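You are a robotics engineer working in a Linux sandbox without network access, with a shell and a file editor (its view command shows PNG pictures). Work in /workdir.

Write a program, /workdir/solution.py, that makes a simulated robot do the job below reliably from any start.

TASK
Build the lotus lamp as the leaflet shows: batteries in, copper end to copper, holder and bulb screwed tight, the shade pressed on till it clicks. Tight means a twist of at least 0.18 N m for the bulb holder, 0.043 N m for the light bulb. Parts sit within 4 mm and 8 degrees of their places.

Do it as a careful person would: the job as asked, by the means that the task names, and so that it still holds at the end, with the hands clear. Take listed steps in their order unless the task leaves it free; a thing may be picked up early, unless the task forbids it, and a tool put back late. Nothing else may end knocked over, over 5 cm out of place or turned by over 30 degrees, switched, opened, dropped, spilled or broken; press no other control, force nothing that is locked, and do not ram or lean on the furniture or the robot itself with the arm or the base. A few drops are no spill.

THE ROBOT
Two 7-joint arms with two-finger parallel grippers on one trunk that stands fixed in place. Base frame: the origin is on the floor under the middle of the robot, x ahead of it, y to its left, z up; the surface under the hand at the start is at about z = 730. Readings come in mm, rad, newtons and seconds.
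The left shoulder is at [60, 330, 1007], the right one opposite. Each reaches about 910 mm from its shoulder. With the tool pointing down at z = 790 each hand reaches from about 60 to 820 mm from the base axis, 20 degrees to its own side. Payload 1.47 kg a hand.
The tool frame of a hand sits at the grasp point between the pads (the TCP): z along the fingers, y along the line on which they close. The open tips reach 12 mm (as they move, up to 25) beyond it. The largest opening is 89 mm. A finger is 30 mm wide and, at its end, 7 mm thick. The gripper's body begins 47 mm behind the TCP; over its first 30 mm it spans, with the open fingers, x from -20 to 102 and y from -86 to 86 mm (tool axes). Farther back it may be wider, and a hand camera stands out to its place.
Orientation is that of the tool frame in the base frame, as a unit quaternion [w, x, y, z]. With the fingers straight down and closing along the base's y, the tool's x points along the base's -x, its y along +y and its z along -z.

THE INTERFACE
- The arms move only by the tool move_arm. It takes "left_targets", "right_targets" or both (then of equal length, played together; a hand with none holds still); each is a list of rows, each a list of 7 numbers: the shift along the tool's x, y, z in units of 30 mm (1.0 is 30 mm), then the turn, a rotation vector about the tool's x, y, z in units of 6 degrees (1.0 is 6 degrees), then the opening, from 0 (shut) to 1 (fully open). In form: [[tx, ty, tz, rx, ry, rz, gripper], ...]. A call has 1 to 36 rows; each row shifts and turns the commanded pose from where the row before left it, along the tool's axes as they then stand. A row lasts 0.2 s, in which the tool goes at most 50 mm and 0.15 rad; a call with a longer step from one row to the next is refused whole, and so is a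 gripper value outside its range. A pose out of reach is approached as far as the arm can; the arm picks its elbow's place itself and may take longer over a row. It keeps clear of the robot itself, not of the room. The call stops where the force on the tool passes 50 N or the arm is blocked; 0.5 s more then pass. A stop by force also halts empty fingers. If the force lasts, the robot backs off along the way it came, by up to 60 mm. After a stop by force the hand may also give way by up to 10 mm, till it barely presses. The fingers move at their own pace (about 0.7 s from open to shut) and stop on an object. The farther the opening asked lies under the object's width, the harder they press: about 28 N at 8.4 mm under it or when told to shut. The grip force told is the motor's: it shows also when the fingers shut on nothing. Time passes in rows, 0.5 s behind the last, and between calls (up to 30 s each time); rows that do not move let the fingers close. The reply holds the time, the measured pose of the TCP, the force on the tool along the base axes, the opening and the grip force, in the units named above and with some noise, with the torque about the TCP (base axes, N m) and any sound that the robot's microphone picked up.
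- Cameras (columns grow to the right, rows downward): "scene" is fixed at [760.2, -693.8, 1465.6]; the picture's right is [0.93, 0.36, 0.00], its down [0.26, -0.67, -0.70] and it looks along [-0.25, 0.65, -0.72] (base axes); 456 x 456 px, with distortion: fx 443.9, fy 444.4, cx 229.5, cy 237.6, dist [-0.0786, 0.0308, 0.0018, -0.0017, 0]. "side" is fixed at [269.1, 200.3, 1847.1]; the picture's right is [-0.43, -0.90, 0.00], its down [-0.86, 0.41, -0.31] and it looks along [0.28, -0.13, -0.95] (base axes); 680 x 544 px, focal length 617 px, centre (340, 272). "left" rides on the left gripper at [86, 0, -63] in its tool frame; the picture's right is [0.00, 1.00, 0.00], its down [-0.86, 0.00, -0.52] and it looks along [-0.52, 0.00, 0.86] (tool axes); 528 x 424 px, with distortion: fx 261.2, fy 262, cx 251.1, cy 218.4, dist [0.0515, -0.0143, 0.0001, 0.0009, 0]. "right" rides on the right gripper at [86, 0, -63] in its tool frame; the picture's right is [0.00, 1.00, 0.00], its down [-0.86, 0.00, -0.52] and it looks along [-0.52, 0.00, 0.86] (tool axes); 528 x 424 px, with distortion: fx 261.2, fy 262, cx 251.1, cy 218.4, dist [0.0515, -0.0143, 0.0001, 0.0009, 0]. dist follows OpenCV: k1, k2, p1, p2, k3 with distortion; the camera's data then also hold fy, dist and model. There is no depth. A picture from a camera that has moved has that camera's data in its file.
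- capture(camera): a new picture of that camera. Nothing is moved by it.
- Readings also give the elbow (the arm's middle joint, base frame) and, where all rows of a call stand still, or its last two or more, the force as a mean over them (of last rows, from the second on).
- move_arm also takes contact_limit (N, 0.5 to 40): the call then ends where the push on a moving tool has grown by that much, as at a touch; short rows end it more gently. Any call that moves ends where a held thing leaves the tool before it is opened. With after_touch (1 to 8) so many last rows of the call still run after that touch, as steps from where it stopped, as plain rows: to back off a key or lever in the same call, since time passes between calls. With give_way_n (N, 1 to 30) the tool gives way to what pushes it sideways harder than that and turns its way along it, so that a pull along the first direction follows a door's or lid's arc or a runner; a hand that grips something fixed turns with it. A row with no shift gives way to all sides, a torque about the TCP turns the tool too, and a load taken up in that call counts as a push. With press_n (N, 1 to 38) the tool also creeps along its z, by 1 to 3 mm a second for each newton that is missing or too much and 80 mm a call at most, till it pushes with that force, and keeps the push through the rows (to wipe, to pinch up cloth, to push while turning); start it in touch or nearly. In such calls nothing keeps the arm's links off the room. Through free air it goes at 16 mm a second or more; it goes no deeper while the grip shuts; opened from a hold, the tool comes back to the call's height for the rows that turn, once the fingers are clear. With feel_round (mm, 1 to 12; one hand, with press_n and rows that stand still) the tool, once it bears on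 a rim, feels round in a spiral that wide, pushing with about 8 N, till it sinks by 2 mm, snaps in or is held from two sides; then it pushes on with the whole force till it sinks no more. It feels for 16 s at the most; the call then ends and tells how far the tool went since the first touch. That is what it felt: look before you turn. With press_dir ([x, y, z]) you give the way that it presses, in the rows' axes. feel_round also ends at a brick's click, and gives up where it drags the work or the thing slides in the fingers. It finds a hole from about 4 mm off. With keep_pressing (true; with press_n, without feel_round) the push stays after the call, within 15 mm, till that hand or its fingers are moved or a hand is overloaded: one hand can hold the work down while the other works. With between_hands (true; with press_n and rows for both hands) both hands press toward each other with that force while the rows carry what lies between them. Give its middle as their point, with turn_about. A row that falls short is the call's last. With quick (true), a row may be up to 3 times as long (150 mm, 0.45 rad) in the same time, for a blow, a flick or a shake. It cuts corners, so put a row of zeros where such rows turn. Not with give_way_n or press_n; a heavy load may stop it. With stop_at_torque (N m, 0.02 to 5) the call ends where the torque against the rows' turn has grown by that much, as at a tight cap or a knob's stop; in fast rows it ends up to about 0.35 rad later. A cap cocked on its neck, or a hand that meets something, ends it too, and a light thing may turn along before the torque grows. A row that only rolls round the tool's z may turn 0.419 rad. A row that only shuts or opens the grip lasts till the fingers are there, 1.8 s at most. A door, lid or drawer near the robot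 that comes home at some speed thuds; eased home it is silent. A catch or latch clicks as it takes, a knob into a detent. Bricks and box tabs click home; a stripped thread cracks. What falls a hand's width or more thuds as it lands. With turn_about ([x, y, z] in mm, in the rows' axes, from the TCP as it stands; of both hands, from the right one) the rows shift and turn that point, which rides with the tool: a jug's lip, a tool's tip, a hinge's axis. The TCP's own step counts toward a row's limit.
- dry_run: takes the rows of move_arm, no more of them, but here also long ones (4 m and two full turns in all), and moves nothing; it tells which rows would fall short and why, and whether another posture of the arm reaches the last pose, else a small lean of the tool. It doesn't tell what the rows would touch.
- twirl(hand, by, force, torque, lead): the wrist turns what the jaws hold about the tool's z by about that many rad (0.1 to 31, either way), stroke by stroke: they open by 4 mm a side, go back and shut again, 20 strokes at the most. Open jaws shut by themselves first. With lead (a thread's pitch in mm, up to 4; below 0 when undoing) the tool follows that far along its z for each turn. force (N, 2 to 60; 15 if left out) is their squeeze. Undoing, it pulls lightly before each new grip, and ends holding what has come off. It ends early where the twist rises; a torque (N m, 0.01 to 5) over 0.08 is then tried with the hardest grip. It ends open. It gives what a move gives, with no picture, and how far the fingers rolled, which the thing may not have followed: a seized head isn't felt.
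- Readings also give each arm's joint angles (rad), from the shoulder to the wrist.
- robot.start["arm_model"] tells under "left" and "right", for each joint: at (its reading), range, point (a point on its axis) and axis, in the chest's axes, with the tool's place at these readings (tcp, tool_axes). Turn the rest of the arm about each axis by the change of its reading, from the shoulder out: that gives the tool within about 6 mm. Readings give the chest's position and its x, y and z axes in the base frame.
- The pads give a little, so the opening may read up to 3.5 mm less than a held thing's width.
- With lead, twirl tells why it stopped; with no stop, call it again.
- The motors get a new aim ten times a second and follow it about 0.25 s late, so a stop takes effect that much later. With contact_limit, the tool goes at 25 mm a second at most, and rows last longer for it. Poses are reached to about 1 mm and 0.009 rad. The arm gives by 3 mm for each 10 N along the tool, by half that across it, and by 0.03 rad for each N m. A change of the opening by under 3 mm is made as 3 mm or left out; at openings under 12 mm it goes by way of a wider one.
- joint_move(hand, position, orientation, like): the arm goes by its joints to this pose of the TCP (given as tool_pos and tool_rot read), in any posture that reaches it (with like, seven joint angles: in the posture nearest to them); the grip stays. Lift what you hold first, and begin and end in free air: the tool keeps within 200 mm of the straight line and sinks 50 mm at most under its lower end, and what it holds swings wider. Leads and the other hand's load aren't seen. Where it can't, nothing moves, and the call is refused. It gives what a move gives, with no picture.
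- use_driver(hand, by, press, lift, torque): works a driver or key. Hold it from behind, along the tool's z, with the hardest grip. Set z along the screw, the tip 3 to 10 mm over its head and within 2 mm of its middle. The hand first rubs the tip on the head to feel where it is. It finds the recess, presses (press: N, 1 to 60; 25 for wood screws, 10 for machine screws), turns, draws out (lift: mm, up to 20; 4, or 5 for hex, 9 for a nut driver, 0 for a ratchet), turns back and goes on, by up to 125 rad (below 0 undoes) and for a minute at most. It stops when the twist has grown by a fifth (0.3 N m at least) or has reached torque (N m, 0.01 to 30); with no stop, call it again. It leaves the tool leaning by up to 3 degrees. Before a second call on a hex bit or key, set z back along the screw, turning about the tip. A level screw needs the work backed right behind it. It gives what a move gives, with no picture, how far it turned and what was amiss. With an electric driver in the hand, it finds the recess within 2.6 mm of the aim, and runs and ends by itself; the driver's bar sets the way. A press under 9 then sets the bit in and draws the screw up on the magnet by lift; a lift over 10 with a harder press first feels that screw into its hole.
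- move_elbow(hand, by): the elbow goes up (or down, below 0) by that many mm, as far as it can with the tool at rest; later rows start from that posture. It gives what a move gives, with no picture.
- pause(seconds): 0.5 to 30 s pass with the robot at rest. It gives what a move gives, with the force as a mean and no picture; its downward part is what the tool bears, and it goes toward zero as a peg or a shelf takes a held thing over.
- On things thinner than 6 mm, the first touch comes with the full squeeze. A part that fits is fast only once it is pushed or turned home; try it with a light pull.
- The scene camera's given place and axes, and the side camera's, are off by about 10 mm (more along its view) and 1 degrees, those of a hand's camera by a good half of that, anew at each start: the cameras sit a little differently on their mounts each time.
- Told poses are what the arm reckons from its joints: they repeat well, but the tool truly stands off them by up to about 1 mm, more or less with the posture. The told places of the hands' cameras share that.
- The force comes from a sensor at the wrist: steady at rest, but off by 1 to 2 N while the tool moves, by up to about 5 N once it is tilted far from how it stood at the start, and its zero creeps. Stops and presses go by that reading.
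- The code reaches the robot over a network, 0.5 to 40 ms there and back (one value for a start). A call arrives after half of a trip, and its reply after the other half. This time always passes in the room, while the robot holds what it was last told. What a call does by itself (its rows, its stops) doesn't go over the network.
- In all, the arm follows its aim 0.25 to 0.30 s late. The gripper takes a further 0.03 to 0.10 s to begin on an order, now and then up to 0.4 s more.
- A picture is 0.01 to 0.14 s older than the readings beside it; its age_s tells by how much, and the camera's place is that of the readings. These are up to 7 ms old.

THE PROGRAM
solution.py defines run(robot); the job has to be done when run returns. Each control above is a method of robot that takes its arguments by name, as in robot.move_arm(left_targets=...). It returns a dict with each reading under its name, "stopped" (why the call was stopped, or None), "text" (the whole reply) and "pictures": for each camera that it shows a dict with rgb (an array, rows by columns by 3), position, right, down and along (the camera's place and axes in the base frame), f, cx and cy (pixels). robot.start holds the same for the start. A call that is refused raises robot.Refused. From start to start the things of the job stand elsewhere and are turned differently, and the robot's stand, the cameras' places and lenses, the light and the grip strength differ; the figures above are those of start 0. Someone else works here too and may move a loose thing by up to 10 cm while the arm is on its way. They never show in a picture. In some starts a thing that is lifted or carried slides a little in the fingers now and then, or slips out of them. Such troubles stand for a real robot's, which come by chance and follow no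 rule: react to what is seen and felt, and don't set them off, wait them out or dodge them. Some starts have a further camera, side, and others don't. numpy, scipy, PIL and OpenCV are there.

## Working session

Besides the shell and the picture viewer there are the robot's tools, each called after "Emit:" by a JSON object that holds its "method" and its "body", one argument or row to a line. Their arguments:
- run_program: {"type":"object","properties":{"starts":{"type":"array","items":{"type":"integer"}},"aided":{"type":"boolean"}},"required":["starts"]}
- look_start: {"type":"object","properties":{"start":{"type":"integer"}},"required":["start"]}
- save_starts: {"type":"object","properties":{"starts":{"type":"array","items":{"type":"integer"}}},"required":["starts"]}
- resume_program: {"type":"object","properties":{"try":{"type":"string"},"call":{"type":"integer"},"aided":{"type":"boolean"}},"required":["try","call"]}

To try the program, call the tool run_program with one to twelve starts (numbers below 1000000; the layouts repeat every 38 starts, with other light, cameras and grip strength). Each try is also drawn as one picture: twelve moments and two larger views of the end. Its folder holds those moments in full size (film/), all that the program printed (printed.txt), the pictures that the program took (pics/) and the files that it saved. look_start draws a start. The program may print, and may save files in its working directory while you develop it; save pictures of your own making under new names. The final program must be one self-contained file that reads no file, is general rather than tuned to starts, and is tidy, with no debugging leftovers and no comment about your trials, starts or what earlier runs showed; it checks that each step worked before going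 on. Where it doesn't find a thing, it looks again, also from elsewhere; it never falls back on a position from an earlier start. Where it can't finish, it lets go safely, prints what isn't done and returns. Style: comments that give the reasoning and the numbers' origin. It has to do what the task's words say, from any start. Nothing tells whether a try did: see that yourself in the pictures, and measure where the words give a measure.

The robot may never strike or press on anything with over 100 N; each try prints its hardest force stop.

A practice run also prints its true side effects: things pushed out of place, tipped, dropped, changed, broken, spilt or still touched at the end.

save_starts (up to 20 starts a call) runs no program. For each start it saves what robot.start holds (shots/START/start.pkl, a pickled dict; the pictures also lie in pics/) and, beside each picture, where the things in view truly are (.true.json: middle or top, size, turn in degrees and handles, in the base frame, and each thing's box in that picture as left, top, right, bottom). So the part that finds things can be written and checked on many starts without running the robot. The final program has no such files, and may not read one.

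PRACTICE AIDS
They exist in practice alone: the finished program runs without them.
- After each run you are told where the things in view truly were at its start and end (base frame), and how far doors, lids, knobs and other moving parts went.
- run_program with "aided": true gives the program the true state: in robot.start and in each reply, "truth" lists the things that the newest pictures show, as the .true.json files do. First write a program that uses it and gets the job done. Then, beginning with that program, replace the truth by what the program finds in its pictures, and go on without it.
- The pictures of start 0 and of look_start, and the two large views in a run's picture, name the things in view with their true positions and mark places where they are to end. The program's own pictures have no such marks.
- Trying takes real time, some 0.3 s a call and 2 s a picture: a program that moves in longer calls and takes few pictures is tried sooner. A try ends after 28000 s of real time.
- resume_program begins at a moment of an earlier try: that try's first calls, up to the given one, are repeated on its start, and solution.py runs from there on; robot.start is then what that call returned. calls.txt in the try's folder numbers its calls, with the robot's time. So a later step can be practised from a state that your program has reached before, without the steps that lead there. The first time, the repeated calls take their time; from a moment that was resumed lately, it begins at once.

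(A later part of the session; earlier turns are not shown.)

Emit:
{"method": "run_program", "body": {
  "starts": [278,272,281,282,283,284,285,286]
}}

```text
start 278: the program ran to its end; ended at 1596 s after 917 calls; force stops 0; side effects: none; picture: runs/066_start278/film.png
truly, at the start (base frame, mm): lamp foot middle [585.0, 196.0, 844.0], turned -130.0 degrees; battery middle [440.0, 31.0, 743.0], turned -90.0 degrees; battery middle [440.0, -34.0, 743.0], turned -90.0 degrees; foot cover middle [608.0, -248.0, 756.0], turned -9.0 degrees; stem sleeve middle [376.0, 67.0, 738.0], turned -92.0 degrees; leaf pair middle [721.0, -55.0, 741.0], turned 50.0 degrees; stem sleeve middle [490.0, -104.0, 744.0], turned -11.0 degrees; leaf pair middle [600.0, -20.0, 743.0], turned -90.0 degrees; stem sleeve middle [647.0, 51.0, 744.0], turned 148.0 degrees; calyx middle [501.0, 463.0, 743.0], turned -80.0 degrees; large petal tier middle [611.0, 637.0, 752.0], turned -169.0 degrees; spacer middle [467.0, 543.0, 740.0], turned 94.0 degrees; medium petal tier middle [650.0, 426.0, 757.0], turned -80.0 degrees; spacer middle [540.0, 338.0, 740.0], turned -134.0 degrees; small petal tier middle [426.0, 619.0, 758.0], turned 108.0 degrees; stamen crown middle [413.0, 362.0, 741.0], turned 50.0 degrees
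truly, at the end (base frame, mm): lamp foot middle [436.0, 136.0, 844.0], turned 152.0 degrees; battery middle [457.0, 124.0, 751.0], turned -28.0 degrees; battery middle [414.0, 148.0, 751.0], turned 152.0 degrees; foot cover middle [436.0, 137.0, 764.0], turned -177.0 degrees; stem sleeve middle [436.0, 136.0, 792.0], turned 164.0 degrees; leaf pair middle [436.0, 136.0, 835.0], turned 123.0 degrees; stem sleeve middle [436.0, 136.0, 848.0], turned 58.0 degrees; leaf pair middle [436.0, 136.0, 807.0], turned -147.0 degrees; stem sleeve middle [435.0, 137.0, 820.0], turned 29.0 degrees; calyx middle [433.0, 138.0, 863.0], turned 148.0 degrees; large petal tier middle [435.0, 136.0, 885.0], turned 94.0 degrees; spacer middle [436.0, 137.0, 915.0], turned 7.0 degrees; medium petal tier middle [435.0, 137.0, 915.0], turned -176.0 degrees; spacer middle [435.0, 136.0, 890.0], turned 139.0 degrees; small petal tier middle [435.0, 137.0, 942.0], turned 29.0 degrees; stamen crown middle [435.0, 137.0, 941.0], turned -49.0 degrees
At the first battery: the fingers did not close on the lamp.
At the small petal tier at 190 mm: the left hand did not arrive (stopped in row 3 (left hand): the held thing left the tool; the commanded pose is now the measured one).
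The lamp is built.

start 272: the program ran to its end; ended at 1512 s after 820 calls; force stops 0; side effects: none; picture: runs/066_start272/film.png
truly, at the start (base frame, mm): lamp foot middle [635.0, 95.0, 844.0], turned -89.0 degrees; battery middle [490.0, -69.0, 743.0], turned -90.0 degrees; battery middle [490.0, -134.0, 743.0], turned -90.0 degrees; foot cover middle [771.0, -292.0, 755.0], turned 126.0 degrees; stem sleeve middle [488.0, -10.0, 738.0], turned 14.0 degrees; leaf pair middle [770.0, -28.0, 740.0], turned 115.0 degrees; stem sleeve middle [426.0, -303.0, 738.0], turned 106.0 degrees; leaf pair middle [651.0, -62.0, 743.0], turned 81.0 degrees; stem sleeve middle [635.0, -262.0, 744.0], turned 27.0 degrees; calyx middle [553.0, 394.0, 743.0], turned -86.0 degrees; large petal tier middle [702.0, 495.0, 752.0], turned 119.0 degrees; spacer middle [488.0, 414.0, 740.0], turned 101.0 degrees; medium petal tier middle [761.0, 303.0, 757.0], turned -75.0 degrees; spacer middle [548.0, 222.0, 734.0], turned 115.0 degrees; small petal tier middle [532.0, 493.0, 758.0], turned 169.0 degrees; stamen crown middle [461.0, 258.0, 741.0], turned -159.0 degrees
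truly, at the end (base frame, mm): lamp foot middle [485.0, 115.0, 844.0], turned -25.0 degrees; battery middle [463.0, 126.0, 751.0], turned 155.0 degrees; battery middle [508.0, 105.0, 751.0], turned -25.0 degrees; foot cover middle [485.0, 115.0, 764.0], turned -90.0 degrees; stem sleeve middle [486.0, 116.0, 792.0], turned 6.0 degrees; leaf pair middle [485.0, 116.0, 835.0], turned 127.0 degrees; stem sleeve middle [486.0, 115.0, 848.0], turned -141.0 degrees; leaf pair middle [485.0, 116.0, 807.0], turned 35.0 degrees; stem sleeve middle [485.0, 116.0, 820.0], turned -122.0 degrees; calyx middle [481.0, 115.0, 863.0], turned -174.0 degrees; large petal tier middle [485.0, 116.0, 885.0], turned 33.0 degrees; spacer middle [485.0, 115.0, 915.0], turned -9.0 degrees; medium petal tier middle [485.0, 115.0, 915.0], turned -176.0 degrees; spacer middle [485.0, 115.0, 890.0], turned -27.0 degrees; small petal tier middle [485.0, 116.0, 942.0], turned 30.0 degrees; stamen crown middle [485.0, 115.0, 941.0], turned 144.0 degrees
At the foot cover at 14 mm: the foot cover has moved.
The lamp is built.

start 281: the program ran to its end; ended at 1296 s after 731 calls; force stops 0; side effects: none; picture: runs/066_start281/film.png
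truly, at the start (base frame, mm): lamp foot middle [568.0, 52.0, 844.0], turned -169.0 degrees; battery middle [442.0, -129.0, 743.0], turned -88.0 degrees; battery middle [445.0, -194.0, 743.0], turned -88.0 degrees; foot cover middle [674.0, -390.0, 756.0], turned -54.0 degrees; stem sleeve middle [432.0, -305.0, 744.0], turned 77.0 degrees; leaf pair middle [707.0, -183.0, 743.0], turned 108.0 degrees; stem sleeve middle [559.0, -403.0, 744.0], turned -61.0 degrees; leaf pair middle [604.0, -173.0, 743.0], turned -88.0 degrees; stem sleeve middle [381.0, -303.0, 738.0], turned -113.0 degrees; calyx middle [513.0, 334.0, 743.0], turned -85.0 degrees; large petal tier middle [652.0, 479.0, 752.0], turned 121.0 degrees; spacer middle [533.0, 421.0, 740.0], turned 123.0 degrees; medium petal tier middle [710.0, 267.0, 757.0], turned -105.0 degrees; spacer middle [397.0, 345.0, 734.0], turned 11.0 degrees; small petal tier middle [459.0, 464.0, 758.0], turned -85.0 degrees; stamen crown middle [464.0, 188.0, 739.0], turned -28.0 degrees
truly, at the end (base frame, mm): lamp foot middle [495.0, 23.0, 844.0], turned 148.0 degrees; battery middle [516.0, 9.0, 751.0], turned -32.0 degrees; battery middle [474.0, 36.0, 751.0], turned 148.0 degrees; foot cover middle [495.0, 23.0, 764.0], turned 173.0 degrees; stem sleeve middle [495.0, 23.0, 792.0], turned -175.0 degrees; leaf pair middle [494.0, 23.0, 835.0], turned -64.0 degrees; stem sleeve middle [495.0, 23.0, 848.0], turned 66.0 degrees; leaf pair middle [495.0, 23.0, 807.0], turned 28.0 degrees; stem sleeve middle [495.0, 23.0, 820.0], turned 11.0 degrees; calyx middle [492.0, 21.0, 863.0], turned -140.0 degrees; large petal tier middle [495.0, 23.0, 885.0], turned 30.0 degrees; spacer middle [494.0, 23.0, 915.0],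 turned 18.0 degrees; medium petal tier middle [494.0, 23.0, 915.0], turned 176.0 degrees; spacer middle [495.0, 23.0, 890.0], turned -81.0 degrees; small petal tier middle [494.0, 23.0, 942.0], turned 149.0 degrees; stamen crown middle [495.0, 23.0, 941.0], turned -93.0 degrees
The lamp is built.

start 282: the program ran to its end; ended at 1709 s after 1043 calls; force stops 0; side effects: none; picture: runs/066_start282/film.png
truly, at the start (base frame, mm): lamp foot middle [606.0, 1.0, 844.0], turned -63.0 degrees; battery middle [397.0, -166.0, 743.0], turned -89.0 degrees; battery middle [398.0, -231.0, 743.0], turned -89.0 degrees; foot cover middle [631.0, -459.0, 755.0], turned 149.0 degrees; stem sleeve middle [456.0, -113.0, 738.0], turned -7.0 degrees; leaf pair middle [664.0, -245.0, 743.0], turned 132.0 degrees; stem sleeve middle [327.0, -225.0, 738.0], turned 106.0 degrees; leaf pair middle [558.0, -213.0, 743.0], turned -89.0 degrees; stem sleeve middle [525.0, -435.0, 744.0], turned 26.0 degrees; calyx middle [444.0, 267.0, 743.0], turned -92.0 degrees; large petal tier middle [650.0, 343.0, 752.0], turned -26.0 degrees; spacer middle [482.0, 445.0, 740.0], turned -26.0 degrees; medium petal tier middle [679.0, 169.0, 751.0], turned 4.0 degrees; spacer middle [515.0, 185.0, 740.0], turned 40.0 degrees; small petal tier middle [416.0, 377.0, 758.0], turned -8.0 degrees; stamen crown middle [385.0, 190.0, 741.0], turned 168.0 degrees
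truly, at the end (base frame, mm): lamp foot middle [462.0, 41.0, 844.0], turned -38.0 degrees; battery middle [442.0, 56.0, 751.0], turned 142.0 degrees; battery middle [480.0, 26.0, 751.0], turned -38.0 degrees; foot cover middle [462.0, 41.0, 764.0], turned -144.0 degrees; stem sleeve middle [462.0, 41.0, 792.0], turned 79.0 degrees; leaf pair middle [462.0, 41.0, 835.0], turned -67.0 degrees; stem sleeve middle [461.0, 41.0, 820.0], turned 177.0 degrees; leaf pair middle [462.0, 42.0, 807.0], turned 23.0 degrees; stem sleeve middle [462.0, 42.0, 848.0], turned 120.0 degrees; calyx middle [458.0, 41.0, 863.0], turned -180.0 degrees; large petal tier middle [462.0, 41.0, 885.0], turned -97.0 degrees; spacer middle [462.0, 41.0, 915.0], turned -135.0 degrees; medium petal tier middle [462.0, 41.0, 915.0], turned -68.0 degrees; spacer middle [462.0, 41.0, 890.0], turned -23.0 degrees; small petal tier middle [462.0, 41.0, 942.0], turned -99.0 degrees; stamen crown middle [462.0, 41.0, 941.0], turned 100.0 degrees
At the stamen crown at 206 mm: the stamen crown is not where it was seen.
At the light bulb at 236 mm: there is no way to grip the light bulb.
At the light bulb at 236 mm: there is no way to grip the light bulb.
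At the light bulb at 236 mm: there is no way to grip the light bulb.
At the light bulb at 236 mm: the fingers met something beside the light bulb.
The lamp is built.

start 283: the program ran to its end; ended at 2275 s after 1502 calls; force stops 0; side effects: none; picture: runs/066_start283/film.png
truly, at the start (base frame, mm): lamp foot middle [559.0, 121.0, 844.0], turned 20.0 degrees; battery middle [390.0, -69.0, 743.0], turned -90.0 degrees; battery middle [390.0, -134.0, 743.0], turned -90.0 degrees; foot cover middle [650.0, -366.0, 754.0], turned -142.0 degrees; stem sleeve middle [463.0, -20.0, 738.0], turned 103.0 degrees; leaf pair middle [675.0, -93.0, 738.0], turned -59.0 degrees; stem sleeve middle [675.0, -229.0, 738.0], turned -151.0 degrees; leaf pair middle [500.0, -290.0, 743.0], turned -92.0 degrees; stem sleeve middle [477.0, -117.0, 744.0], turned -19.0 degrees; calyx middle [466.0, 359.0, 743.0], turned -84.0 degrees; large petal tier middle [581.0, 485.0, 752.0], turned -84.0 degrees; spacer middle [464.0, 434.0, 740.0], turned -29.0 degrees; medium petal tier middle [628.0, 300.0, 757.0], turned -179.0 degrees; spacer middle [417.0, 229.0, 740.0], turned 2.0 degrees; small petal tier middle [402.0, 528.0, 758.0], turned 101.0 degrees; stamen crown middle [393.0, 328.0, 741.0], turned 79.0 degrees
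truly, at the end (base frame, mm): lamp foot middle [431.0, 90.0, 844.0], turned -39.0 degrees; battery middle [449.0, 74.0, 751.0], turned -39.0 degrees; battery middle [411.0, 106.0, 751.0], turned 141.0 degrees; foot cover middle [430.0, 90.0, 764.0], turned 81.0 degrees; stem sleeve middle [430.0, 90.0, 792.0], turned -170.0 degrees; leaf pair middle [430.0, 90.0, 807.0], turned 23.0 degrees; stem sleeve middle [431.0, 90.0, 848.0], turned -72.0 degrees; leaf pair middle [431.0, 90.0, 835.0], turned 111.0 degrees; stem sleeve middle [430.0, 90.0, 820.0], turned 92.0 degrees; calyx middle [427.0, 88.0, 863.0], turned -148.0 degrees; large petal tier middle [430.0, 90.0, 885.0], turned 140.0 degrees; medium petal tier middle [430.0, 90.0, 915.0], turned 109.0 degrees; spacer middle [430.0, 90.0, 890.0], turned -45.0 degrees; small petal tier middle [430.0, 90.0, 942.0], turned -42.0 degrees; stamen crown middle [430.0, 90.0, 941.0], turned -19.0 degrees; bulb holder middle [431.0, 90.0, 962.0], turned 144.0 degrees
At the foot cover at 14 mm: the right hand did not arrive (stopped in row 3 (right hand): the held thing left the tool; the commanded pose is now the measured one).
At the shade at 236 mm: the left hand cannot get there.
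At the shade at 236 mm: the left hand cannot get there.
At the shade at 236 mm: the left hand cannot get there.
At the shade at 236 mm: the left hand cannot get there.
At the shade at 236 mm: the left hand cannot get there.
At the shade at 236 mm: the left hand cannot get there.
At the shade at 236 mm: the left hand cannot get there.
At the shade at 236 mm: the left hand cannot get there.
At the shade at 236 mm: the left hand cannot get there.
At the shade at 236 mm: the left hand cannot get there.
Not done: the shade at 236 mm, pressing the shade home.

start 284: the program ran to its end; ended at 1265 s after 746 calls; force stops 0; side effects: none; picture: runs/066_start284/film.png
truly, at the start (base frame, mm): lamp foot middle [580.0, 177.0, 844.0], turned -18.0 degrees; battery middle [395.0, 5.0, 743.0], turned -91.0 degrees; battery middle [395.0, -60.0, 743.0], turned -91.0 degrees; foot cover middle [652.0, -264.0, 754.0], turned 118.0 degrees; stem sleeve middle [327.0, -232.0, 738.0], turned 94.0 degrees; leaf pair middle [673.0, -63.0, 742.0], turned 175.0 degrees; stem sleeve middle [427.0, -249.0, 744.0], turned 78.0 degrees; leaf pair middle [555.0, -48.0, 743.0], turned -91.0 degrees; stem sleeve middle [509.0, -249.0, 744.0], turned -98.0 degrees; calyx middle [438.0, 467.0, 743.0], turned -96.0 degrees; large petal tier middle [581.0, 613.0, 752.0], turned -120.0 degrees; spacer middle [529.0, 464.0, 740.0], turned 151.0 degrees; medium petal tier middle [603.0, 341.0, 757.0], turned 163.0 degrees; spacer middle [351.0, 314.0, 734.0], turned 147.0 degrees; small petal tier middle [389.0, 627.0, 758.0], turned -14.0 degrees; stamen crown middle [346.0, 498.0, 741.0], turned -152.0 degrees
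truly, at the end (base frame, mm): lamp foot middle [431.0, 108.0, 844.0], turned -30.0 degrees; battery middle [410.0, 121.0, 751.0], turned 150.0 degrees; battery middle [452.0, 95.0, 751.0], turned -30.0 degrees; foot cover middle [431.0, 108.0, 764.0], turned 165.0 degrees; stem sleeve middle [430.0, 108.0, 792.0], turned 138.0 degrees; leaf pair middle [431.0, 108.0, 835.0], turned -61.0 degrees; stem sleeve middle [430.0, 108.0, 820.0], turned -154.0 degrees; leaf pair middle [431.0, 109.0, 807.0], turned 30.0 degrees; stem sleeve middle [431.0, 109.0, 848.0], turned -33.0 degrees; calyx middle [427.0, 108.0, 863.0], turned -176.0 degrees; large petal tier middle [431.0, 108.0, 885.0], turned 147.0 degrees; medium petal tier middle [431.0, 108.0, 915.0], turned 60.0 degrees; spacer middle [431.0, 108.0, 890.0], turned 65.0 degrees; small petal tier middle [431.0, 108.0, 942.0], turned -150.0 degrees; stamen crown middle [431.0, 108.0, 941.0], turned 88.0 degrees; bulb holder middle [431.0, 108.0, 962.0], turned 8.0 degrees
The lamp is built.

start 285: the program ran to its end; ended at 1336 s after 794 calls; force stops 0; side effects: none; picture: runs/066_start285/film.png
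truly, at the start (base frame, mm): lamp foot middle [549.0, 98.0, 844.0], turned 7.0 degrees; battery middle [441.0, -38.0, 743.0], turned -87.0 degrees; battery middle [445.0, -103.0, 743.0], turned -87.0 degrees; foot cover middle [681.0, -304.0, 755.0], turned 169.0 degrees; stem sleeve middle [495.0, -52.0, 744.0], turned 121.0 degrees; leaf pair middle [692.0, -28.0, 743.0], turned -85.0 degrees; stem sleeve middle [503.0, -155.0, 744.0], turned -174.0 degrees; leaf pair middle [604.0, -80.0, 743.0], turned -87.0 degrees; stem sleeve middle [386.0, -92.0, 741.0], turned -142.0 degrees; calyx middle [409.0, 403.0, 743.0], turned 72.0 degrees; large petal tier middle [668.0, 517.0, 752.0], turned -115.0 degrees; spacer middle [498.0, 441.0, 740.0], turned -120.0 degrees; medium petal tier middle [699.0, 280.0, 757.0], turned 136.0 degrees; spacer middle [410.0, 234.0, 740.0], turned 106.0 degrees; small petal tier middle [443.0, 538.0, 758.0], turned -171.0 degrees; stamen crown middle [509.0, 328.0, 741.0], turned -45.0 degrees
truly, at the end (base frame, mm): lamp foot middle [432.0, 91.0, 844.0], turned -30.0 degrees; battery middle [453.0, 78.0, 751.0], turned -30.0 degrees; battery middle [410.0, 104.0, 751.0], turned 150.0 degrees; foot cover middle [432.0, 91.0, 764.0], turned -144.0 degrees; stem sleeve middle [432.0, 92.0, 792.0], turned -176.0 degrees; leaf pair middle [431.0, 90.0, 835.0], turned -60.0 degrees; stem sleeve middle [432.0, 91.0, 848.0], turned -81.0 degrees; leaf pair middle [431.0, 91.0, 807.0], turned -148.0 degrees; stem sleeve middle [431.0, 91.0, 820.0], turned -19.0 degrees; calyx middle [435.0, 91.0, 863.0], turned 3.0 degrees; large petal tier middle [431.0, 91.0, 885.0], turned 150.0 degrees; spacer middle [431.0, 91.0, 915.0],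 turned 135.0 degrees; medium petal tier middle [432.0, 91.0, 915.0], turned 63.0 degrees; spacer middle [432.0, 91.0, 890.0], turned -14.0 degrees; small petal tier middle [431.0, 91.0, 942.0], turned 90.0 degrees; stamen crown middle [431.0, 91.0, 941.0], turned -138.0 degrees
At the first battery: the lamp has been moved.
The lamp is built.

start 286: the program ran to its end; ended at 1329 s after 747 calls; force stops 0; side effects: none; picture: runs/066_start286/film.png
truly, at the start (base frame, mm): lamp foot middle [571.0, 13.0, 844.0], turned 109.0 degrees; battery middle [390.0, -169.0, 743.0], turned -90.0 degrees; battery middle [390.0, -234.0, 743.0], turned -90.0 degrees; foot cover middle [657.0, -455.0, 754.0], turned 49.0 degrees; stem sleeve middle [341.0, -422.0, 744.0], turned -111.0 degrees; leaf pair middle [640.0, -160.0, 743.0], turned -116.0 degrees; stem sleeve middle [328.0, -310.0, 738.0], turned -8.0 degrees; leaf pair middle [550.0, -220.0, 743.0], turned -90.0 degrees; stem sleeve middle [463.0, -184.0, 744.0], turned -82.0 degrees; calyx middle [458.0, 259.0, 743.0], turned -94.0 degrees; large petal tier middle [602.0, 402.0, 752.0], turned 95.0 degrees; spacer middle [395.0, 299.0, 740.0], turned 99.0 degrees; medium petal tier middle [619.0, 195.0, 757.0], turned -94.0 degrees; spacer middle [391.0, 129.0, 739.0], turned -26.0 degrees; small petal tier middle [425.0, 424.0, 758.0], turned 51.0 degrees; stamen crown middle [486.0, 168.0, 741.0], turned 89.0 degrees
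truly, at the end (base frame, mm): lamp foot middle [470.0, -17.0, 844.0], turned 45.0 degrees; battery middle [488.0, 0.0, 751.0], turned 45.0 degrees; battery middle [452.0, -34.0, 751.0], turned -135.0 degrees; foot cover middle [470.0, -17.0, 764.0], turned 114.0 degrees; stem sleeve middle [469.0, -17.0, 848.0], turned 4.0 degrees; leaf pair middle [470.0, -18.0, 835.0], turned -166.0 degrees; stem sleeve middle [470.0, -17.0, 820.0], turned 66.0 degrees; leaf pair middle [469.0, -17.0, 807.0], turned 106.0 degrees; stem sleeve middle [470.0, -18.0, 792.0], turned 32.0 degrees; calyx middle [466.0, -16.0, 863.0], turned 152.0 degrees; large petal tier middle [470.0, -17.0, 885.0], turned -15.0 degrees; spacer middle [470.0, -17.0, 915.0], turned 25.0 degrees; medium petal tier middle [470.0, -17.0, 915.0], turned -163.0 degrees; spacer middle [470.0, -17.0, 890.0], turned -41.0 degrees; small petal tier middle [469.0, -17.0, 942.0], turned -14.0 degrees; stamen crown middle [470.0, -17.0, 941.0], turned 26.0 degrees
The lamp is built.
```

```bash
cd /workdir; for d in runs/066*; do echo "## $d"; grep -E "NUDGE|TRIM|UPSET|nudge stopped|ELBOW MISS|NO ROUTE|TROUBLE|leant" $d/log.txt | cut -c1-190 | head -40; done
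```

```text
## runs/066_start272
!! TROUBLE the foot cover has moved ['put_on:1883', 'bring:1890', 'fetch:1538', 'grip:1560']
    NUDGE left leaf pair -3.9 3.9 (array([519.66,  41.32, 857.4 ]), array([ 0.,  0., -1.]), -33)
    TRIM [ 1.8   3.23 -2.91]
    NUDGE left medium petal tier 3.2 -3.2 (array([554.94, 117.14, 943.34]), array([ 0.,  0., -1.]), 25)
    BEFORE UPSET [ 0.31  1.52 -2.68]
    NUDGE left small petal tier 9 -9 (array([520.7 ,  91.11, 978.91]), array([ 0.,  0., -1.]), -7)
    TRIM [  0.26   1.31 -13.62]
    NUDGE left small petal tier -13.6 13.6 (array([515.57,  84.87, 978.9 ]), array([ 0.,  0., -1.]), -17)
    TRIM [ 0.7   0.71 -2.69]
## runs/066_start278
!! TROUBLE the fingers did not close on the lamp ['stand_lamp:1734']
    NUDGE right leaf pair 4.1 -4.1 (array([385.76, 201.31, 857.37]), array([-0., -0., -1.]), 68)
    TRIM [ 0.95  0.2  -2.3 ]
      ELBOW MISS 79 [ -1. -12.  27. 124.   6.  67. -45.] [-103.   -8.   97.  151.  -72.    2.   30.] [-86.  10.  82. 149. -88.  18.  39.]
      ELBOW MISS 220 [ 16. -10.  11. 123.   2.  67. -62.] [-37.   6.  28. 149. -91.  37. 175.] [-103.  -41.  101.  158.  -16.   -1.  129.]
      ELBOW MISS 30 [-141.  -44.  131.  109.   -4.   63.   84.] [-169.  -16.  142.  130.   14.   38.  -37.] [-156.  -21.  128.  129.   24.   40.  -44.]
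!! TROUBLE the left hand did not arrive (stopped in row 3 (left hand): the held thing left the tool; the commanded pose is now the measured one) ['put_on:1883', 'bring:1890', 'fetch:1541', '
      ELBOW MISS 64 [ -40.   33.   19.  105.    9.   81. -117.] [ -64.    8.   26.  144.   47.   54. -175.] [-106.   17.   68.  145.   34.   46. -173.]
    BEFORE UPSET [-0.79  1.39 -2.44]
    NUDGE left large petal tier -9 9 (array([509.07,  96.52, 911.77]), array([-0., -0., -1.]), -1)
    TRIM [7.32 8.11 5.02]
    NUDGE left large petal tier 7.3 -7.3 (array([513.92, 107.37, 911.77]), array([-0., -0., -1.]), 6)
    TRIM [1.98 4.93 0.17]
    NUDGE left medium petal tier 4.9 -4.9 (array([477.32,  81.17, 943.27]), array([-0., -0., -1.]), -22)
    TRIM [ 2.05  2.11 -1.42]
## runs/066_start281
    NUDGE right leaf pair -3.6 3.6 (array([567.41,  57.19, 829.36]), array([-0., -0., -1.]), -12)
      ELBOW MISS 267 [ 19.  27.   5. 113. -18.  80. 127.] [ 35.   5.   5. 149. -50.  56. 175.] [130.  52. -80. 151.  21.  41. 136.]
    NUDGE left calyx 3.8 -3.8 (array([515.61, -19.14, 879.  ]), array([-0., -0., -1.]), -26)
    TRIM [-0.01 -2.39  0.93]
      ELBOW MISS 40 [   7.   45.   -5.   83.   21.   92. -122.] [ -10.   17.    1.  131.   52.   56. -175.] [ -35.   19.   28.  132.   44.   50. -175.]
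    BEFORE UPSET [2.   0.34 3.13]
    NUDGE left medium petal tier 9 -9 (array([528.38, -37.71, 943.27]), array([-0., -0., -1.]), -23)
    TRIM [ 1.6  -5.5  -2.12]
    NUDGE left medium petal tier -5.5 5.5 (array([563.48,  14.84, 943.26]), array([-0., -0., -1.]), 25)
    TRIM [ 1.65 -2.58  1.15]
      ELBOW MISS 31 [123. -93. -87. 134. -19.  13. -72.] [ 173.  -30. -113.   77.  -27.   90.   17.] [ 169.  -37. -102.   76.  -37.   94.   22.]
## runs/066_start282
    TRIM [1.17 0.22 2.93]
      ELBOW MISS 302 [ -9.   5.  46. 108.  -4.  69. -30.] [  -4.    7.    5.  146.   89.   33. -175.] [-89.  59.  68. 147. -74.  12. -57.]
      ELBOW MISS 257 [   0.   23.   -3.  115.   17.   82. -126.] [ -13.   -1.   -9.  151.   46.   59. -175.] [-117.   51.   87.  153.  -17.   46. -137.]
!! TROUBLE the stamen crown is not where it was seen ['put_on:1883', 'bring:1890', 'fetch:1523', 'inspect:1498']
      ELBOW MISS 229 [  -6.   32.   14.   99.   11.   88. -117.] [ -26.    1.   12.  144.   45.   62. -175.] [-105.   46.   89.  148.   -8.   47. -140.]
    BEFORE UPSET [ 2.01  0.45 -1.18]
    NUDGE left small petal tier 9 -9 (array([493.92,  14.05, 978.85]), array([-0.,  0., -1.]), -3)
    TRIM [  1.36   0.15 -10.4 ]
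    NUDGE left small petal tier -10.4 10.4 (array([489.17,   9.15, 978.85]), array([-0.,  0., -1.]), -12)
    TRIM [ 1.81  0.45 -0.68]
!! TROUBLE there is no way to grip the light bulb ['put_on:1883', 'bring:1890', 'fetch:1536']
!! TROUBLE there is no way to grip the light bulb ['put_on:1883', 'bring:1890', 'fetch:1536']
!! TROUBLE there is no way to grip the light bulb ['put_on:1883', 'bring:1890', 'fetch:1536']
!! TROUBLE the fingers met something beside the light bulb ['put_on:1883', 'bring:1890', 'fetch:1538', 'grip:1570']
## runs/066_start283
      ELBOW MISS 26 [ 19.   8.  36. 144.  70.   6. -28.] [ 85.  27. -20. 112. -23.  55.  63.] [ 73.  25.  -6. 111. -29.  58.  67.]
!! TROUBLE the right hand did not arrive (stopped in row 3 (right hand): the held thing left the tool; the commanded pose is now the measured one) ['put_on:1883', 'bring:1890', 'fetch:1541',
      ELBOW MISS 30 [-72. -15. 109. 151. -36.  -4.   1.] [-146.  -25.  165.  112.   39.   61.  -74.] [-133.  -28.  151.  111.   45.   65.  -78.]
    NO ROUTE right [483.72   9.42 796.17] [-132.93  -27.79  150.52  111.33   45.09   64.97  -77.81]
    NUDGE right leaf pair -7.4 7.4 (array([508.38, 109.99, 829.31]), array([-0.,  0., -1.]), -31)
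    TRIM [ 1.64 -0.06 -0.56]
      ELBOW MISS 235 [ -15.   34.   15.   96.   10.   88. -116.] [ -37.    3.   17.  142.   45.   60. -175.] [-107.   48.   86.  145.  -12.   46. -136.]
    BEFORE UPSET [-1.   -1.63 -0.41]
    NUDGE left medium petal tier 9 -9 (array([498.07,  79.96, 943.21]), array([-0.,  0., -1.]), 19)
      ELBOW MISS 153 [-35. -16.  61. 119.  15.  70. -68.] [-35.  14.  71. 104. -14.  72.  30.] [-80. -22.  99. 103.  23.  74.   3.]
    TRIM [-0.52 -5.26 -6.78]
    NUDGE left medium petal tier -5.3 5.3 (array([497.13,  75.66, 943.21]), array([-0.,  0., -1.]), 16)
    TRIM [-0.62 -1.99 -3.24]
    NO ROUTE left [ 265.47 -313.6   834.47] [-86.8  -55.58 126.11  81.42  77.18  71.62 -44.  ]
    NO ROUTE left [ 265.47 -313.6   834.47] [-21.89 -25.9   -0.11 121.93   0.    84.11  -0.17]
    NO ROUTE left [ 265.47 -313.6   834.47] [-21.89 -25.9   -0.11 121.93   0.    84.11  -0.17]
!! TROUBLE the left hand cannot get there ['put_on:1883', 'bring:1890', 'fetch:1533', 'inspect:1488', 'look_at:1440', 'travel:1416']
    NO ROUTE left [ 265.14 -313.58  834.16] [ 17.07  61.88  60.62  85.03 -31.63  46.7    7.91]
    NO ROUTE left [ 265.14 -313.58  834.16] [-23.38 -26.01   1.09 121.98   0.57  83.82  -0.52]
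    NO ROUTE left [ 265.14 -313.58  834.16] [-23.38 -26.01   1.09 121.98   0.57  83.82  -0.52]
!! TROUBLE the left hand cannot get there ['put_on:1883', 'bring:1890', 'fetch:1533', 'inspect:1488', 'look_at:1440', 'travel:1416']
    NO ROUTE left [ 265.32 -313.56  834.22] [ 17.07  61.71  60.5   85.03 -31.23  46.58   7.68]
    NO ROUTE left [ 265.32 -313.56  834.22] [-22.12 -26.13   0.11 122.1    0.11  83.82   0.11]
    NO ROUTE left [ 265.32 -313.56  834.22] [-22.12 -26.13   0.11 122.1    0.11  83.82   0.11]
!! TROUBLE the left hand cannot get there ['put_on:1883', 'bring:1890', 'fetch:1533', 'inspect:1488', 'look_at:1440', 'travel:1416']
    NO ROUTE left [ 265.09 -313.52  834.1 ] [ 17.02  61.59  60.39  85.49 -31.51  46.18   7.79]
    NO ROUTE left [ 265.09 -313.52  834.1 ] [-22.   -26.13  -0.11 122.1    0.    84.    -0.17]
    NO ROUTE left [ 265.09 -313.52  834.1 ] [-22.   -26.13  -0.11 122.1    0.    84.    -0.17]
!! TROUBLE the left hand cannot get there ['put_on:1883', 'bring:1890', 'fetch:1533', 'inspect:1488', 'look_at:1440', 'travel:1416']
    NO ROUTE left [ 265.2  -313.73  834.09] [ 17.19  61.82  60.39  85.03 -31.4   46.41   7.91]
    NO ROUTE left [ 265.2  -313.73  834.09] [-23.72 -26.13   1.2  122.1    0.69  84.    -0.57]
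    NO ROUTE left [ 265.2  -313.73  834.09] [-23.72 -26.13   1.2  122.1    0.69  84.    -0.57]
!! TROUBLE the left hand cannot get there ['put_on:1883', 'bring:1890', 'fetch:1533', 'inspect:1488', 'look_at:1440', 'travel:1416']
    NO ROUTE left [ 265.31 -313.7   834.1 ] [ 17.07  61.59  60.39  85.03 -31.11  46.52   7.91]
    NO ROUTE left [ 265.31 -313.7   834.1 ] [-22.8  -25.73   0.69 121.7    0.4   84.11  -0.17]
    NO ROUTE left [ 265.31 -313.7   834.1 ] [-22.8  -25.73   0.69 121.7    0.4   84.11  -0.17]
!! TROUBLE the left hand cannot get there ['put_on:1883', 'bring:1890', 'fetch:1533', 'inspect:1488', 'look_at:1440', 'travel:1416']
    NO ROUTE left [ 265.02 -313.73  833.72] [ 17.3   61.71  60.22  85.08 -31.23  46.41   7.79]
    NO ROUTE left [ 265.02 -313.73  833.72] [-23.72 -25.78   1.32 121.81   0.8   84.    -0.8 ]
    NO ROUTE left [ 265.02 -313.73  833.72] [-23.72 -25.78   1.32 121.81   0.8   84.    -0.8 ]
## runs/066_start284
      ELBOW MISS 29 [-106.  -48.  126.  110.  -39.    3.   92.] [-162.  -13.  175.  109.   61.   82. -123.] [-138.  -16.  148.  109.   66.   87. -125.]
    NUDGE right leaf pair 4.0 -4.0 (array([385.96, 175.8 , 857.38]), array([-0., -0., -1.]), 66)
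    NUDGE left calyx 5.3 -5.3 (array([472.83,  89.12, 878.99]), array([-0., -0., -1.]), 5)
    TRIM [ 0.17 -0.28 -1.59]
    BEFORE UPSET [-2.02  0.97 -0.48]
    NUDGE left small petal tier 9 -9 (array([466.65,  87.35, 978.86]), array([-0., -0., -1.]), -1)
    TRIM [-2.78  1.72 -9.52]
    NUDGE left small petal tier -9.5 9.5 (array([462.73,  81.95, 978.86]), array([-0., -0., -1.]), -9)
    TRIM [-2.45  1.59  0.7 ]
## runs/066_start285
!! TROUBLE the lamp has been moved ['stand_lamp:1728']
      ELBOW MISS 37 [-83. -20. 134. 139.  -6.   1. -24.] [-143.  -35.  175.   95.   34.   65.  -66.] [-130.  -37.  158.   94.   44.   70.  -71.]
    NUDGE right leaf pair 3.4 -3.4 (array([499.3 , 136.49, 829.37]), array([-0.,  0., -1.]), -13)
    NUDGE left calyx 3.3 -3.3 (array([452.69,  50.02, 878.96]), array([-0.,  0., -1.]), -27)
    TRIM [ 2.01 -0.34 -3.08]
      ELBOW MISS 241 [-22. -26.  -0. 122.  -0.  84.   0.] [   4.   10.  -22.  142.   54.   58. -175.] [  81.  -45. -103.  146.   -7.   39. -142.]
      ELBOW MISS 165 [ 19.  -7.  13. 119.   2.  67. -49.] [-66.  21.  71. 151. -98.  55. 175.] [ -78.   37.   86.  151. -102.   68.  175.]
    BEFORE UPSET [0.71 2.9  3.43]
    NUDGE left small petal tier 9 -9 (array([469.12,  72.73, 978.85]), array([-0.,  0., -1.]), 5)
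    TRIM [-0.11  3.19 -4.34]
    NUDGE left small petal tier -4.3 4.3 (array([466.2 ,  67.79, 978.84]), array([-0.,  0., -1.]), -2)
    TRIM [0.65 3.29 0.73]
## runs/066_start286
      ELBOW MISS 83 [ 50.  17.  30. 134.  98. -46. -85.] [-31.  25.  55.  81. 175. -77. -70.] [-42.  45.  93.  83. 149. -83. -45.]
    NUDGE left calyx 7.5 -7.5 (array([494.79, -56.84, 878.99]), array([ 0.,  0., -1.]), -16)
    TRIM [ 0.51 -1.93 -1.26]
      ELBOW MISS 27 [-85. -37. 106. 144. -31.  -7.  45.] [-150.  -32.  161.  101.   13.   50.   -8.] [-140.  -35.  150.  100.   21.   51.  -13.]
      ELBOW MISS 212 [ 29.  12.  12.  97.  -3.  71. -35.] [  45.    4.  -43.  150.   90.   37. -175.] [  93.  -39.  -96.  158.   26.    1. -135.]
      ELBOW MISS 30 [ 137.  -41. -135.  108.    8.   65.  -87.] [ 170.  -14. -150.  132.   -8.   36.    5.] [ 153.  -18. -133.  131.  -18.   37.   13.]
    BEFORE UPSET [0.02 2.49 3.  ]
    NUDGE left small petal tier -9 9 (array([510.72, -27.52, 978.88]), array([ 0.,  0., -1.]), 24)
    TRIM [ 0.33  1.83 12.45]
    NUDGE left small petal tier 12.4 -12.4 (array([487.72, -55.49, 978.86]), array([ 0.,  0., -1.]), -23)
      ELBOW MISS 52 [ 169.  -32. -115.   87.  -30.   80.   51.] [ 171.  -43. -103.   83.  -42.   87.    2.] [170. -56. -89.  81. -56.  96.   8.]
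    TRIM [-0.05  2.07  2.21]
```

```bash
cd /workdir && awk '/^== the shade/{n++} n>=1&&n<=2' runs/066_start283/log.txt | grep -v '^   [a-z]' | cut -c1-200 | head -120; grep -c forearm runs/066*/log.txt
```

```text
== the shade at 236 mm at 1271 s, call 737, real 2485
    inspect 0.86 [ 316.58 -339.27  751.84] [-0.97 -0.16 -0.18] [-0.05  0.23 -0.72]
    other arm 50.9607654215471 12.613619152806502
    lamp 0.61 [429.93  91.34 729.99] -128.9 [0.64 0.41]
    skew [ 1.26 -1.66 -0.91]
      dry: 7 left hand would fall short: row 6, 7 (row 6: the arm would meet the other arm; short by 11.0 mm and 0.122 rad; no clear posture reaches the last pose from here; it does with the tool turn
      dry: 8 left hand would fall short: row 7, 8 (row 7: the arm would meet the other arm; short by 12.0 mm and 0.122 rad; no clear posture reaches the last pose from here; it does with the tool turn
      dry: 8 left hand would fall short: row 6, 7 (row 6: the arm would meet the other arm; short by 12.0 mm and 0.122 rad; no clear posture reaches the last pose from here; it does with the tool turn
      dry: 9 left hand would fall short: row 7, 8 (row 7: the arm would meet the other arm; short by 11.0 mm and 0.122 rad; no clear posture reaches the last pose from here; it does with the tool turn
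    NO ROUTE left [ 265.47 -313.6   834.47] [-86.8  -55.58 126.11  81.42  77.18  71.62 -44.  ]
      dry: 21 left hand would fall short: row 18, 19, 20, 21 (row 18: the arm would meet the other arm; short by 11.0 mm and 0.017 rad; no clear posture reaches the last pose from here; it does with t
      dry: 22 left hand would fall short: row 19, 20, 21, 22 (row 19: the arm would meet the other arm; short by 11.0 mm and 0.017 rad; no clear posture reaches the last pose from here; it does with t
      dry: 20 left hand would fall short: row 18, 19, 20 (row 18: the arm would meet the other arm; short by 36.0 mm and 0.07 rad; no clear posture reaches the last pose from here; it does with the to
      dry: 21 left hand would fall short: row 19, 20, 21 (row 19: the arm would meet the other arm; short by 36.0 mm and 0.07 rad; no clear posture reaches the last pose from here; it does with the to
    NO ROUTE left [ 265.47 -313.6   834.47] [-21.89 -25.9   -0.11 121.93   0.    84.11  -0.17]
      dry: 21 left hand would fall short: row 18, 19, 20, 21 (row 18: the arm would meet the other arm; short by 11.0 mm and 0.017 rad; no clear posture reaches the last pose from here; it does with t
      dry: 22 left hand would fall short: row 19, 20, 21, 22 (row 19: the arm would meet the other arm; short by 11.0 mm and 0.017 rad; no clear posture reaches the last pose from here; it does with t
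      dry: 20 left hand would fall short: row 18, 19, 20 (row 18: the arm would meet the other arm; short by 36.0 mm and 0.07 rad; no clear posture reaches the last pose from here; it does with the to
      dry: 21 left hand would fall short: row 19, 20, 21 (row 19: the arm would meet the other arm; short by 36.0 mm and 0.07 rad; no clear posture reaches the last pose from here; it does with the to
    NO ROUTE left [ 265.47 -313.6   834.47] [-21.89 -25.9   -0.11 121.93   0.    84.11  -0.17]
!! TROUBLE the left hand cannot get there ['put_on:1883', 'bring:1890', 'fetch:1533', 'inspect:1488', 'look_at:1440', 'travel:1416']
== the shade at 236 mm at 1306 s, call 771, real 2530
    lamp 0.63 [429.54  90.46 729.98] -129.4 [-0.39 -0.87]
  stand [429.54  90.46 729.98] -129 -> [429.54  90.46 730.  ] -129
    lamp 0.73 [429.24  89.36 729.98] -129.3 [-0.31 -1.1 ]
    skew [-1.56  1.43 -2.68]
    inspect 0.79 [ 316.24 -339.28  751.53] [-0.98 -0.16 -0.15] [-8.15 -0.8  -3.24]
    other arm 51.555765914937965 12.354767474303657
    lamp 0.66 [429.9   90.94 729.98] -128.9 [0.67 1.58]
    skew [ 1.23 -1.09 -0.59]
      dry: 7 left hand would fall short: row 7 (row 7: the arm would meet the other arm; short by 11.0 mm and 0.122 rad; no clear posture reaches the last pose from here; it does with the tool turned 
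      dry: 8 left hand would fall short: row 8 (row 8: the arm would meet the other arm; short by 12.0 mm and 0.122 rad; no clear posture reaches the last pose from here; it does with the tool turned 
      dry: 8 left hand would fall short: row 7, 8 (row 7: the arm would meet the other arm; short by 9.0 mm and 0.105 rad; no clear posture reaches the last pose from here; it does with the tool turne
      dry: 9 left hand would fall short: row 8, 9 (row 8: the arm would meet the other arm; short by 9.0 mm and 0.105 rad; no clear posture reaches the last pose from here; it does with the tool turne
    NO ROUTE left [ 265.14 -313.58  834.16] [ 17.07  61.88  60.62  85.03 -31.63  46.7    7.91]
      dry: 21 left hand would fall short: row 18, 19, 20, 21 (row 18: the arm would meet the other arm; short by 11.0 mm and 0.017 rad; no clear posture reaches the last pose from here; it does with t
      dry: 22 left hand would fall short: row 19, 20, 21, 22 (row 19: the arm would meet the other arm; short by 11.0 mm and 0.017 rad; no clear posture reaches the last pose from here; it does with t
      dry: 20 left hand would fall short: row 18, 19, 20 (row 18: the arm would meet the other arm; short by 36.0 mm and 0.07 rad; no clear posture reaches the last pose from here; it does with the to
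      dry: 21 left hand would fall short: row 19, 20, 21 (row 19: the arm would meet the other arm; short by 36.0 mm and 0.07 rad; no clear posture reaches the last pose from here; it does with the to
    NO ROUTE left [ 265.14 -313.58  834.16] [-23.38 -26.01   1.09 121.98   0.57  83.82  -0.52]
      dry: 21 left hand would fall short: row 18, 19, 20, 21 (row 18: the arm would meet the other arm; short by 11.0 mm and 0.017 rad; no clear posture reaches the last pose from here; it does with t
      dry: 22 left hand would fall short: row 19, 20, 21, 22 (row 19: the arm would meet the other arm; short by 11.0 mm and 0.017 rad; no clear posture reaches the last pose from here; it does with t
      dry: 20 left hand would fall short: row 18, 19, 20 (row 18: the arm would meet the other arm; short by 36.0 mm and 0.07 rad; no clear posture reaches the last pose from here; it does with the to
      dry: 21 left hand would fall short: row 19, 20, 21 (row 19: the arm would meet the other arm; short by 36.0 mm and 0.07 rad; no clear posture reaches the last pose from here; it does with the to
    NO ROUTE left [ 265.14 -313.58  834.16] [-23.38 -26.01   1.09 121.98   0.57  83.82  -0.52]
!! TROUBLE the left hand cannot get there ['put_on:1883', 'bring:1890', 'fetch:1533', 'inspect:1488', 'look_at:1440', 'travel:1416']
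runs/066_start272/log.txt:0
runs/066_start278/log.txt:0
runs/066_start281/log.txt:0
runs/066_start282/log.txt:0
runs/066_start283/log.txt:23
runs/066_start284/log.txt:0
runs/066_start285/log.txt:0
runs/066_start286/log.txt:0
```

```bash
cd /workdir && grep -n -E "forearm|^==" runs/066_start283/log.txt | grep -B1 forearm | cut -c1-200 | head -12; echo; awk '/^== the light bulb/{n++} n>=1' runs/066_start282/log.txt | grep -v '^   [a-k,m-z]' | cut -c1-170 | head -90
```

```text
115:== the stem sleeve at 54 mm at 398 s, call 248, real 585
120:      forearm 271 65 65 [-133.  -28.  151.  111.   45.   65.  -78.] [-119.  -64.  146.   62.   16.   99.  -25.]
121:      forearm 271 65 65 [-133.  -28.  151.  111.   45.   65.  -78.] [-120.  -64.  147.   62.   16.   99.  -25.]
122:      forearm 271 66 66 [-133.  -28.  151.  111.   45.   65.  -78.] [-121.  -64.  148.   62.   15.   99.  -24.]
123:      forearm 271 66 66 [-133.  -28.  151.  111.   45.   65.  -78.] [-121.  -63.  149.   62.   14.   99.  -24.]
124:      forearm 271 67 67 [-133.  -28.  151.  111.   45.   65.  -78.] [-121.  -63.  149.   62.   14.   99.  -24.]
125:      forearm 271 66 66 [-133.  -28.  151.  111.   45.   65.  -78.] [-121.  -63.  149.   62.   14.   99.  -24.]
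126:      forearm 271 75 75 [-133.  -28.  151.  111.   45.   65.  -78.] [-129.  -60.  165.   63.    2.   97.  -17.]
127:      forearm 271 66 66 [-133.  -28.  151.  111.   45.   65.  -78.] [-120.  -64.  148.   62.   15.   99.  -24.]
128:      forearm 271 67 67 [-133.  -28.  151.  111.   45.   65.  -78.] [-121.  -63.  150.   62.   13.   98.  -23.]
129:      forearm 271 69 69 [-133.  -28.  151.  111.   45.   65.  -78.] [-124.  -62.  155.   63.   10.   98.  -22.]
130:      forearm 271 72 72 [-133.  -28.  151.  111.   45.   65.  -78.] [-126.  -61.  159.   63.    6.   98.  -20.]

== the light bulb at 236 mm at 1135 s, call 697, real 2146
    inspect 0.86 [ 373.65 -345.97  747.04] [ 0.97 -0.22  0.03] [ 0.26  0.5  -0.6 ]
    other arm None None
!! TROUBLE there is no way to grip the light bulb ['put_on:1883', 'bring:1890', 'fetch:1536']
== the light bulb at 236 mm at 1155 s, call 705, real 2180
      stage left [-125.   24.  135.  115.    3.   78.  101.] [-102.   13.  105.  101.    2.   79.   79.] [ 536.  314. 1093.]
      stage left [-100.   14.  104.  101.    1.   79.   80.] [-78.  -8.  74. 101.   1.  81.  57.] [ 531.  351. 1081.]
    lamp 0.7 [461.14  41.36 729.98] 51.2 [0.03 0.13]
   light bulb [ 374.22 -346.08  748.94] [ 0.98 -0.22  0.01] (0.74, 0.85)
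  stand [461.14  41.36 729.98] 52 -> [461.14  41.36 730.  ] 52
    lamp 0.74 [461.13  40.99 729.98] 51.4 [-0.01 -0.38]
    skew [-0.13 -2.1  -1.9 ]
    inspect 0.85 [ 373.44 -345.99  746.64] [ 0.97 -0.23  0.03] [-0.78  0.09 -2.3 ]
    other arm None None
!! TROUBLE there is no way to grip the light bulb ['put_on:1883', 'bring:1890', 'fetch:1536']
== the light bulb at 236 mm at 1245 s, call 764, real 2292
    lamp 0.72 [461.02  41.39 729.97] 51.3 [-0.11  0.4 ]
   light bulb [ 373.88 -346.35  748.06] [ 0.98 -0.22  0.02] (0.75, 0.87)
  stand [461.02  41.39 729.97] 52 -> [461.02  41.39 730.  ] 52
    lamp 0.74 [461.09  40.92 729.97] 51.5 [ 0.07 -0.47]
    skew [-0.21 -1.84 -1.94]
    inspect 0.85 [ 373.29 -346.22  746.51] [ 0.97 -0.23  0.02] [-0.59  0.14 -1.55]
    other arm None None
!! TROUBLE there is no way to grip the light bulb ['put_on:1883', 'bring:1890', 'fetch:1536']
== the light bulb at 236 mm at 1333 s, call 821, real 2396
    lamp 0.71 [461.09  41.42 729.97] 51.3 [0.  0.5]
   light bulb [ 373.77 -346.23  748.08] [ 0.97 -0.22  0.01] (0.75, 0.87)
  stand [461.09  41.42 729.97] 52 -> [461.09  41.42 730.  ] 52
    lamp 0.72 [461.18  40.86 729.96] 51.5 [ 0.08 -0.56]
    skew [-0.11 -2.31 -1.81]
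    inspect 0.84 [ 373.45 -346.15  746.46] [ 0.97 -0.23  0.02] [-0.33  0.08 -1.62]
    other arm None 77.61554948330205
    lamp 0.72 [461.22  41.05 729.96] 51.5 [0.04 0.19]
    skew [ 0.01  0.98 -0.5 ]
    inspect 0.83 [ 373.58 -346.6   746.86] [ 0.98 -0.21  0.05] [ 0.13 -0.45  0.4 ]
    cost 70.0
    grasp left [ 380.82 -340.3   768.12] [-0.03 -0.35 -0.94] 52 in part [-14.35  17.1   28.5 ] [ 0.64 -0.77 -0.  ]
    last look 0.82 [-0.11 -0.09  0.14]
    touched 10.7
    then 10.0 [-0.1 -0.4  0.5]
!! TROUBLE the fingers met something beside the light bulb ['put_on:1883', 'bring:1890', 'fetch:1538', 'grip:1570']
== the light bulb at 236 mm at 1453 s, call 900, real 2507
    lamp 0.71 [461.01  41.5  729.95] 51.4 [-0.21  0.45]
   light bulb [ 374.89 -348.61  748.4 ] [ 0.98 -0.22  0.  ] (0.74, 0.88)
  stand [461.01  41.5  729.95] 52 -> [461.01  41.5  730.  ] 52
    lamp 0.74 [461.13  40.91 729.95] 51.5 [ 0.12 -0.59]
    skew [-0.14 -1.99 -1.76]
    inspect 0.84 [ 374.4  -348.47  746.49] [ 0.97 -0.22  0.02] [-0.49  0.14 -1.92]
    cost 24.2
    grasp right [ 378.86 -357.17  767.25] [ 0.1   0.33 -0.94] -8 in part [-21.58   3.81  28.5 ] [ 0.98 -0.17 -0.  ]
    last look 0.86 [-0.11  0.15  0.19]
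    gap 22.1 27.6 [-0.1  0.4  0.3]
    lamp 0.67 [461.03  41.13 729.95] 51.5 [-0.09  0.22]
    in hand 0.69 [1.57 0.02 0.67] [-0.17  0.91  0.07] 22.1
    going to 237 True 241.2 [0.  0.2 0.8]
    lamp 0.66 [461.08  41.07 729.95] 51.5 [-0.05  0.15]
    down to 241.2 beside [-0.08  0.79]
    SEAT light bulb 0.68 [ 0.08  0.2  -0.42] [ 0.76 -0.82  0.04]
    skew [-0.12 -2.14 -1.96]
== tightening the light bulb at 1559 s, call 978, real 2648
    lamp 0.63 [461.05  40.83 729.95] 51.4 [-0.08 -0.08]
    twirl [ 461.5   41.6 1014.6] fingers rolled: 9.634 | strokes: 5
    twirl [ 461.3   41.4 1013.3] fingers rolled: 2.496 | strokes: 4 | stopped: the twist at the wrist rose to the torque asked for
    SEAT light bulb 0.67 [ 0.15  0.   -0.01] [-0.15  0.18  0.  ]
== the shade at 236 mm at 1631 s, call 987, real 2814
    inspect 0.89 [ 396.43 -535.7   751.85] [-0.05 -0.99 -0.15] [-1.9  -2.32 -6.19]
    cost 8.9
    grasp right [ 395.48 -535.36  763.36] [ 0.09  0.14 -0.99] -62 in part [-1.98 11.21 29.5 ] [ 0.17 -0.98 -0.  ]
    last look 0.91 [0.25 0.43 0.44]
    gap 44.5 28.1 [-0.3  0.3  0.2]
    lamp 0.68 [461.02  40.97 729.95] 51.4 [-0.11  0.06]
    in hand 0.94 [0.9  0.12 0.87] [ 0.17 -1.11  0.09] 44.5
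    going to 237 False 237.3 [0.  0.2 0. ]
    going to 234 False 236.8 [-1.   0.1  4.8]
    going to 234 False 236.7 [-2.2 -1.   8.5]
    lamp 0.66 [461.28  40.79 729.95] 51.4 [ 0.15 -0.13]
    down to 236.7 beside [0.19 0.63]
    SEAT shade 0.8 [ 0.07  0.02 -0.37] [0.19 0.32 0.  ]
    skew [-0.19 -1.23 -0.93]
== pressing the shade home at 1675 s, call 1017, real 2872
    lamp 0.66 [461.19  40.74 729.95] 51.5 [ 0.06 -0.17]
    press 1051.6 [-0.2  0.5  3. ] 
    press 1051.4 [-0.6  1.   5.5] 
    press 1051.3 [-1.3 -0.2  8.4] 
    press 1051.2 [-1.6  0.4  9.8] 
    press 1051.3 [-2.1  0.2 12.6] 
    press 1051.2 [-1.4  0.2 15.1] 
    press 1051.1 [-2.  -0.3 17.8] 
    press 1051.0 [-3.  -1.1 20.8] 
    press 1050.4 [-2.6 -0.8 22.7] 
```

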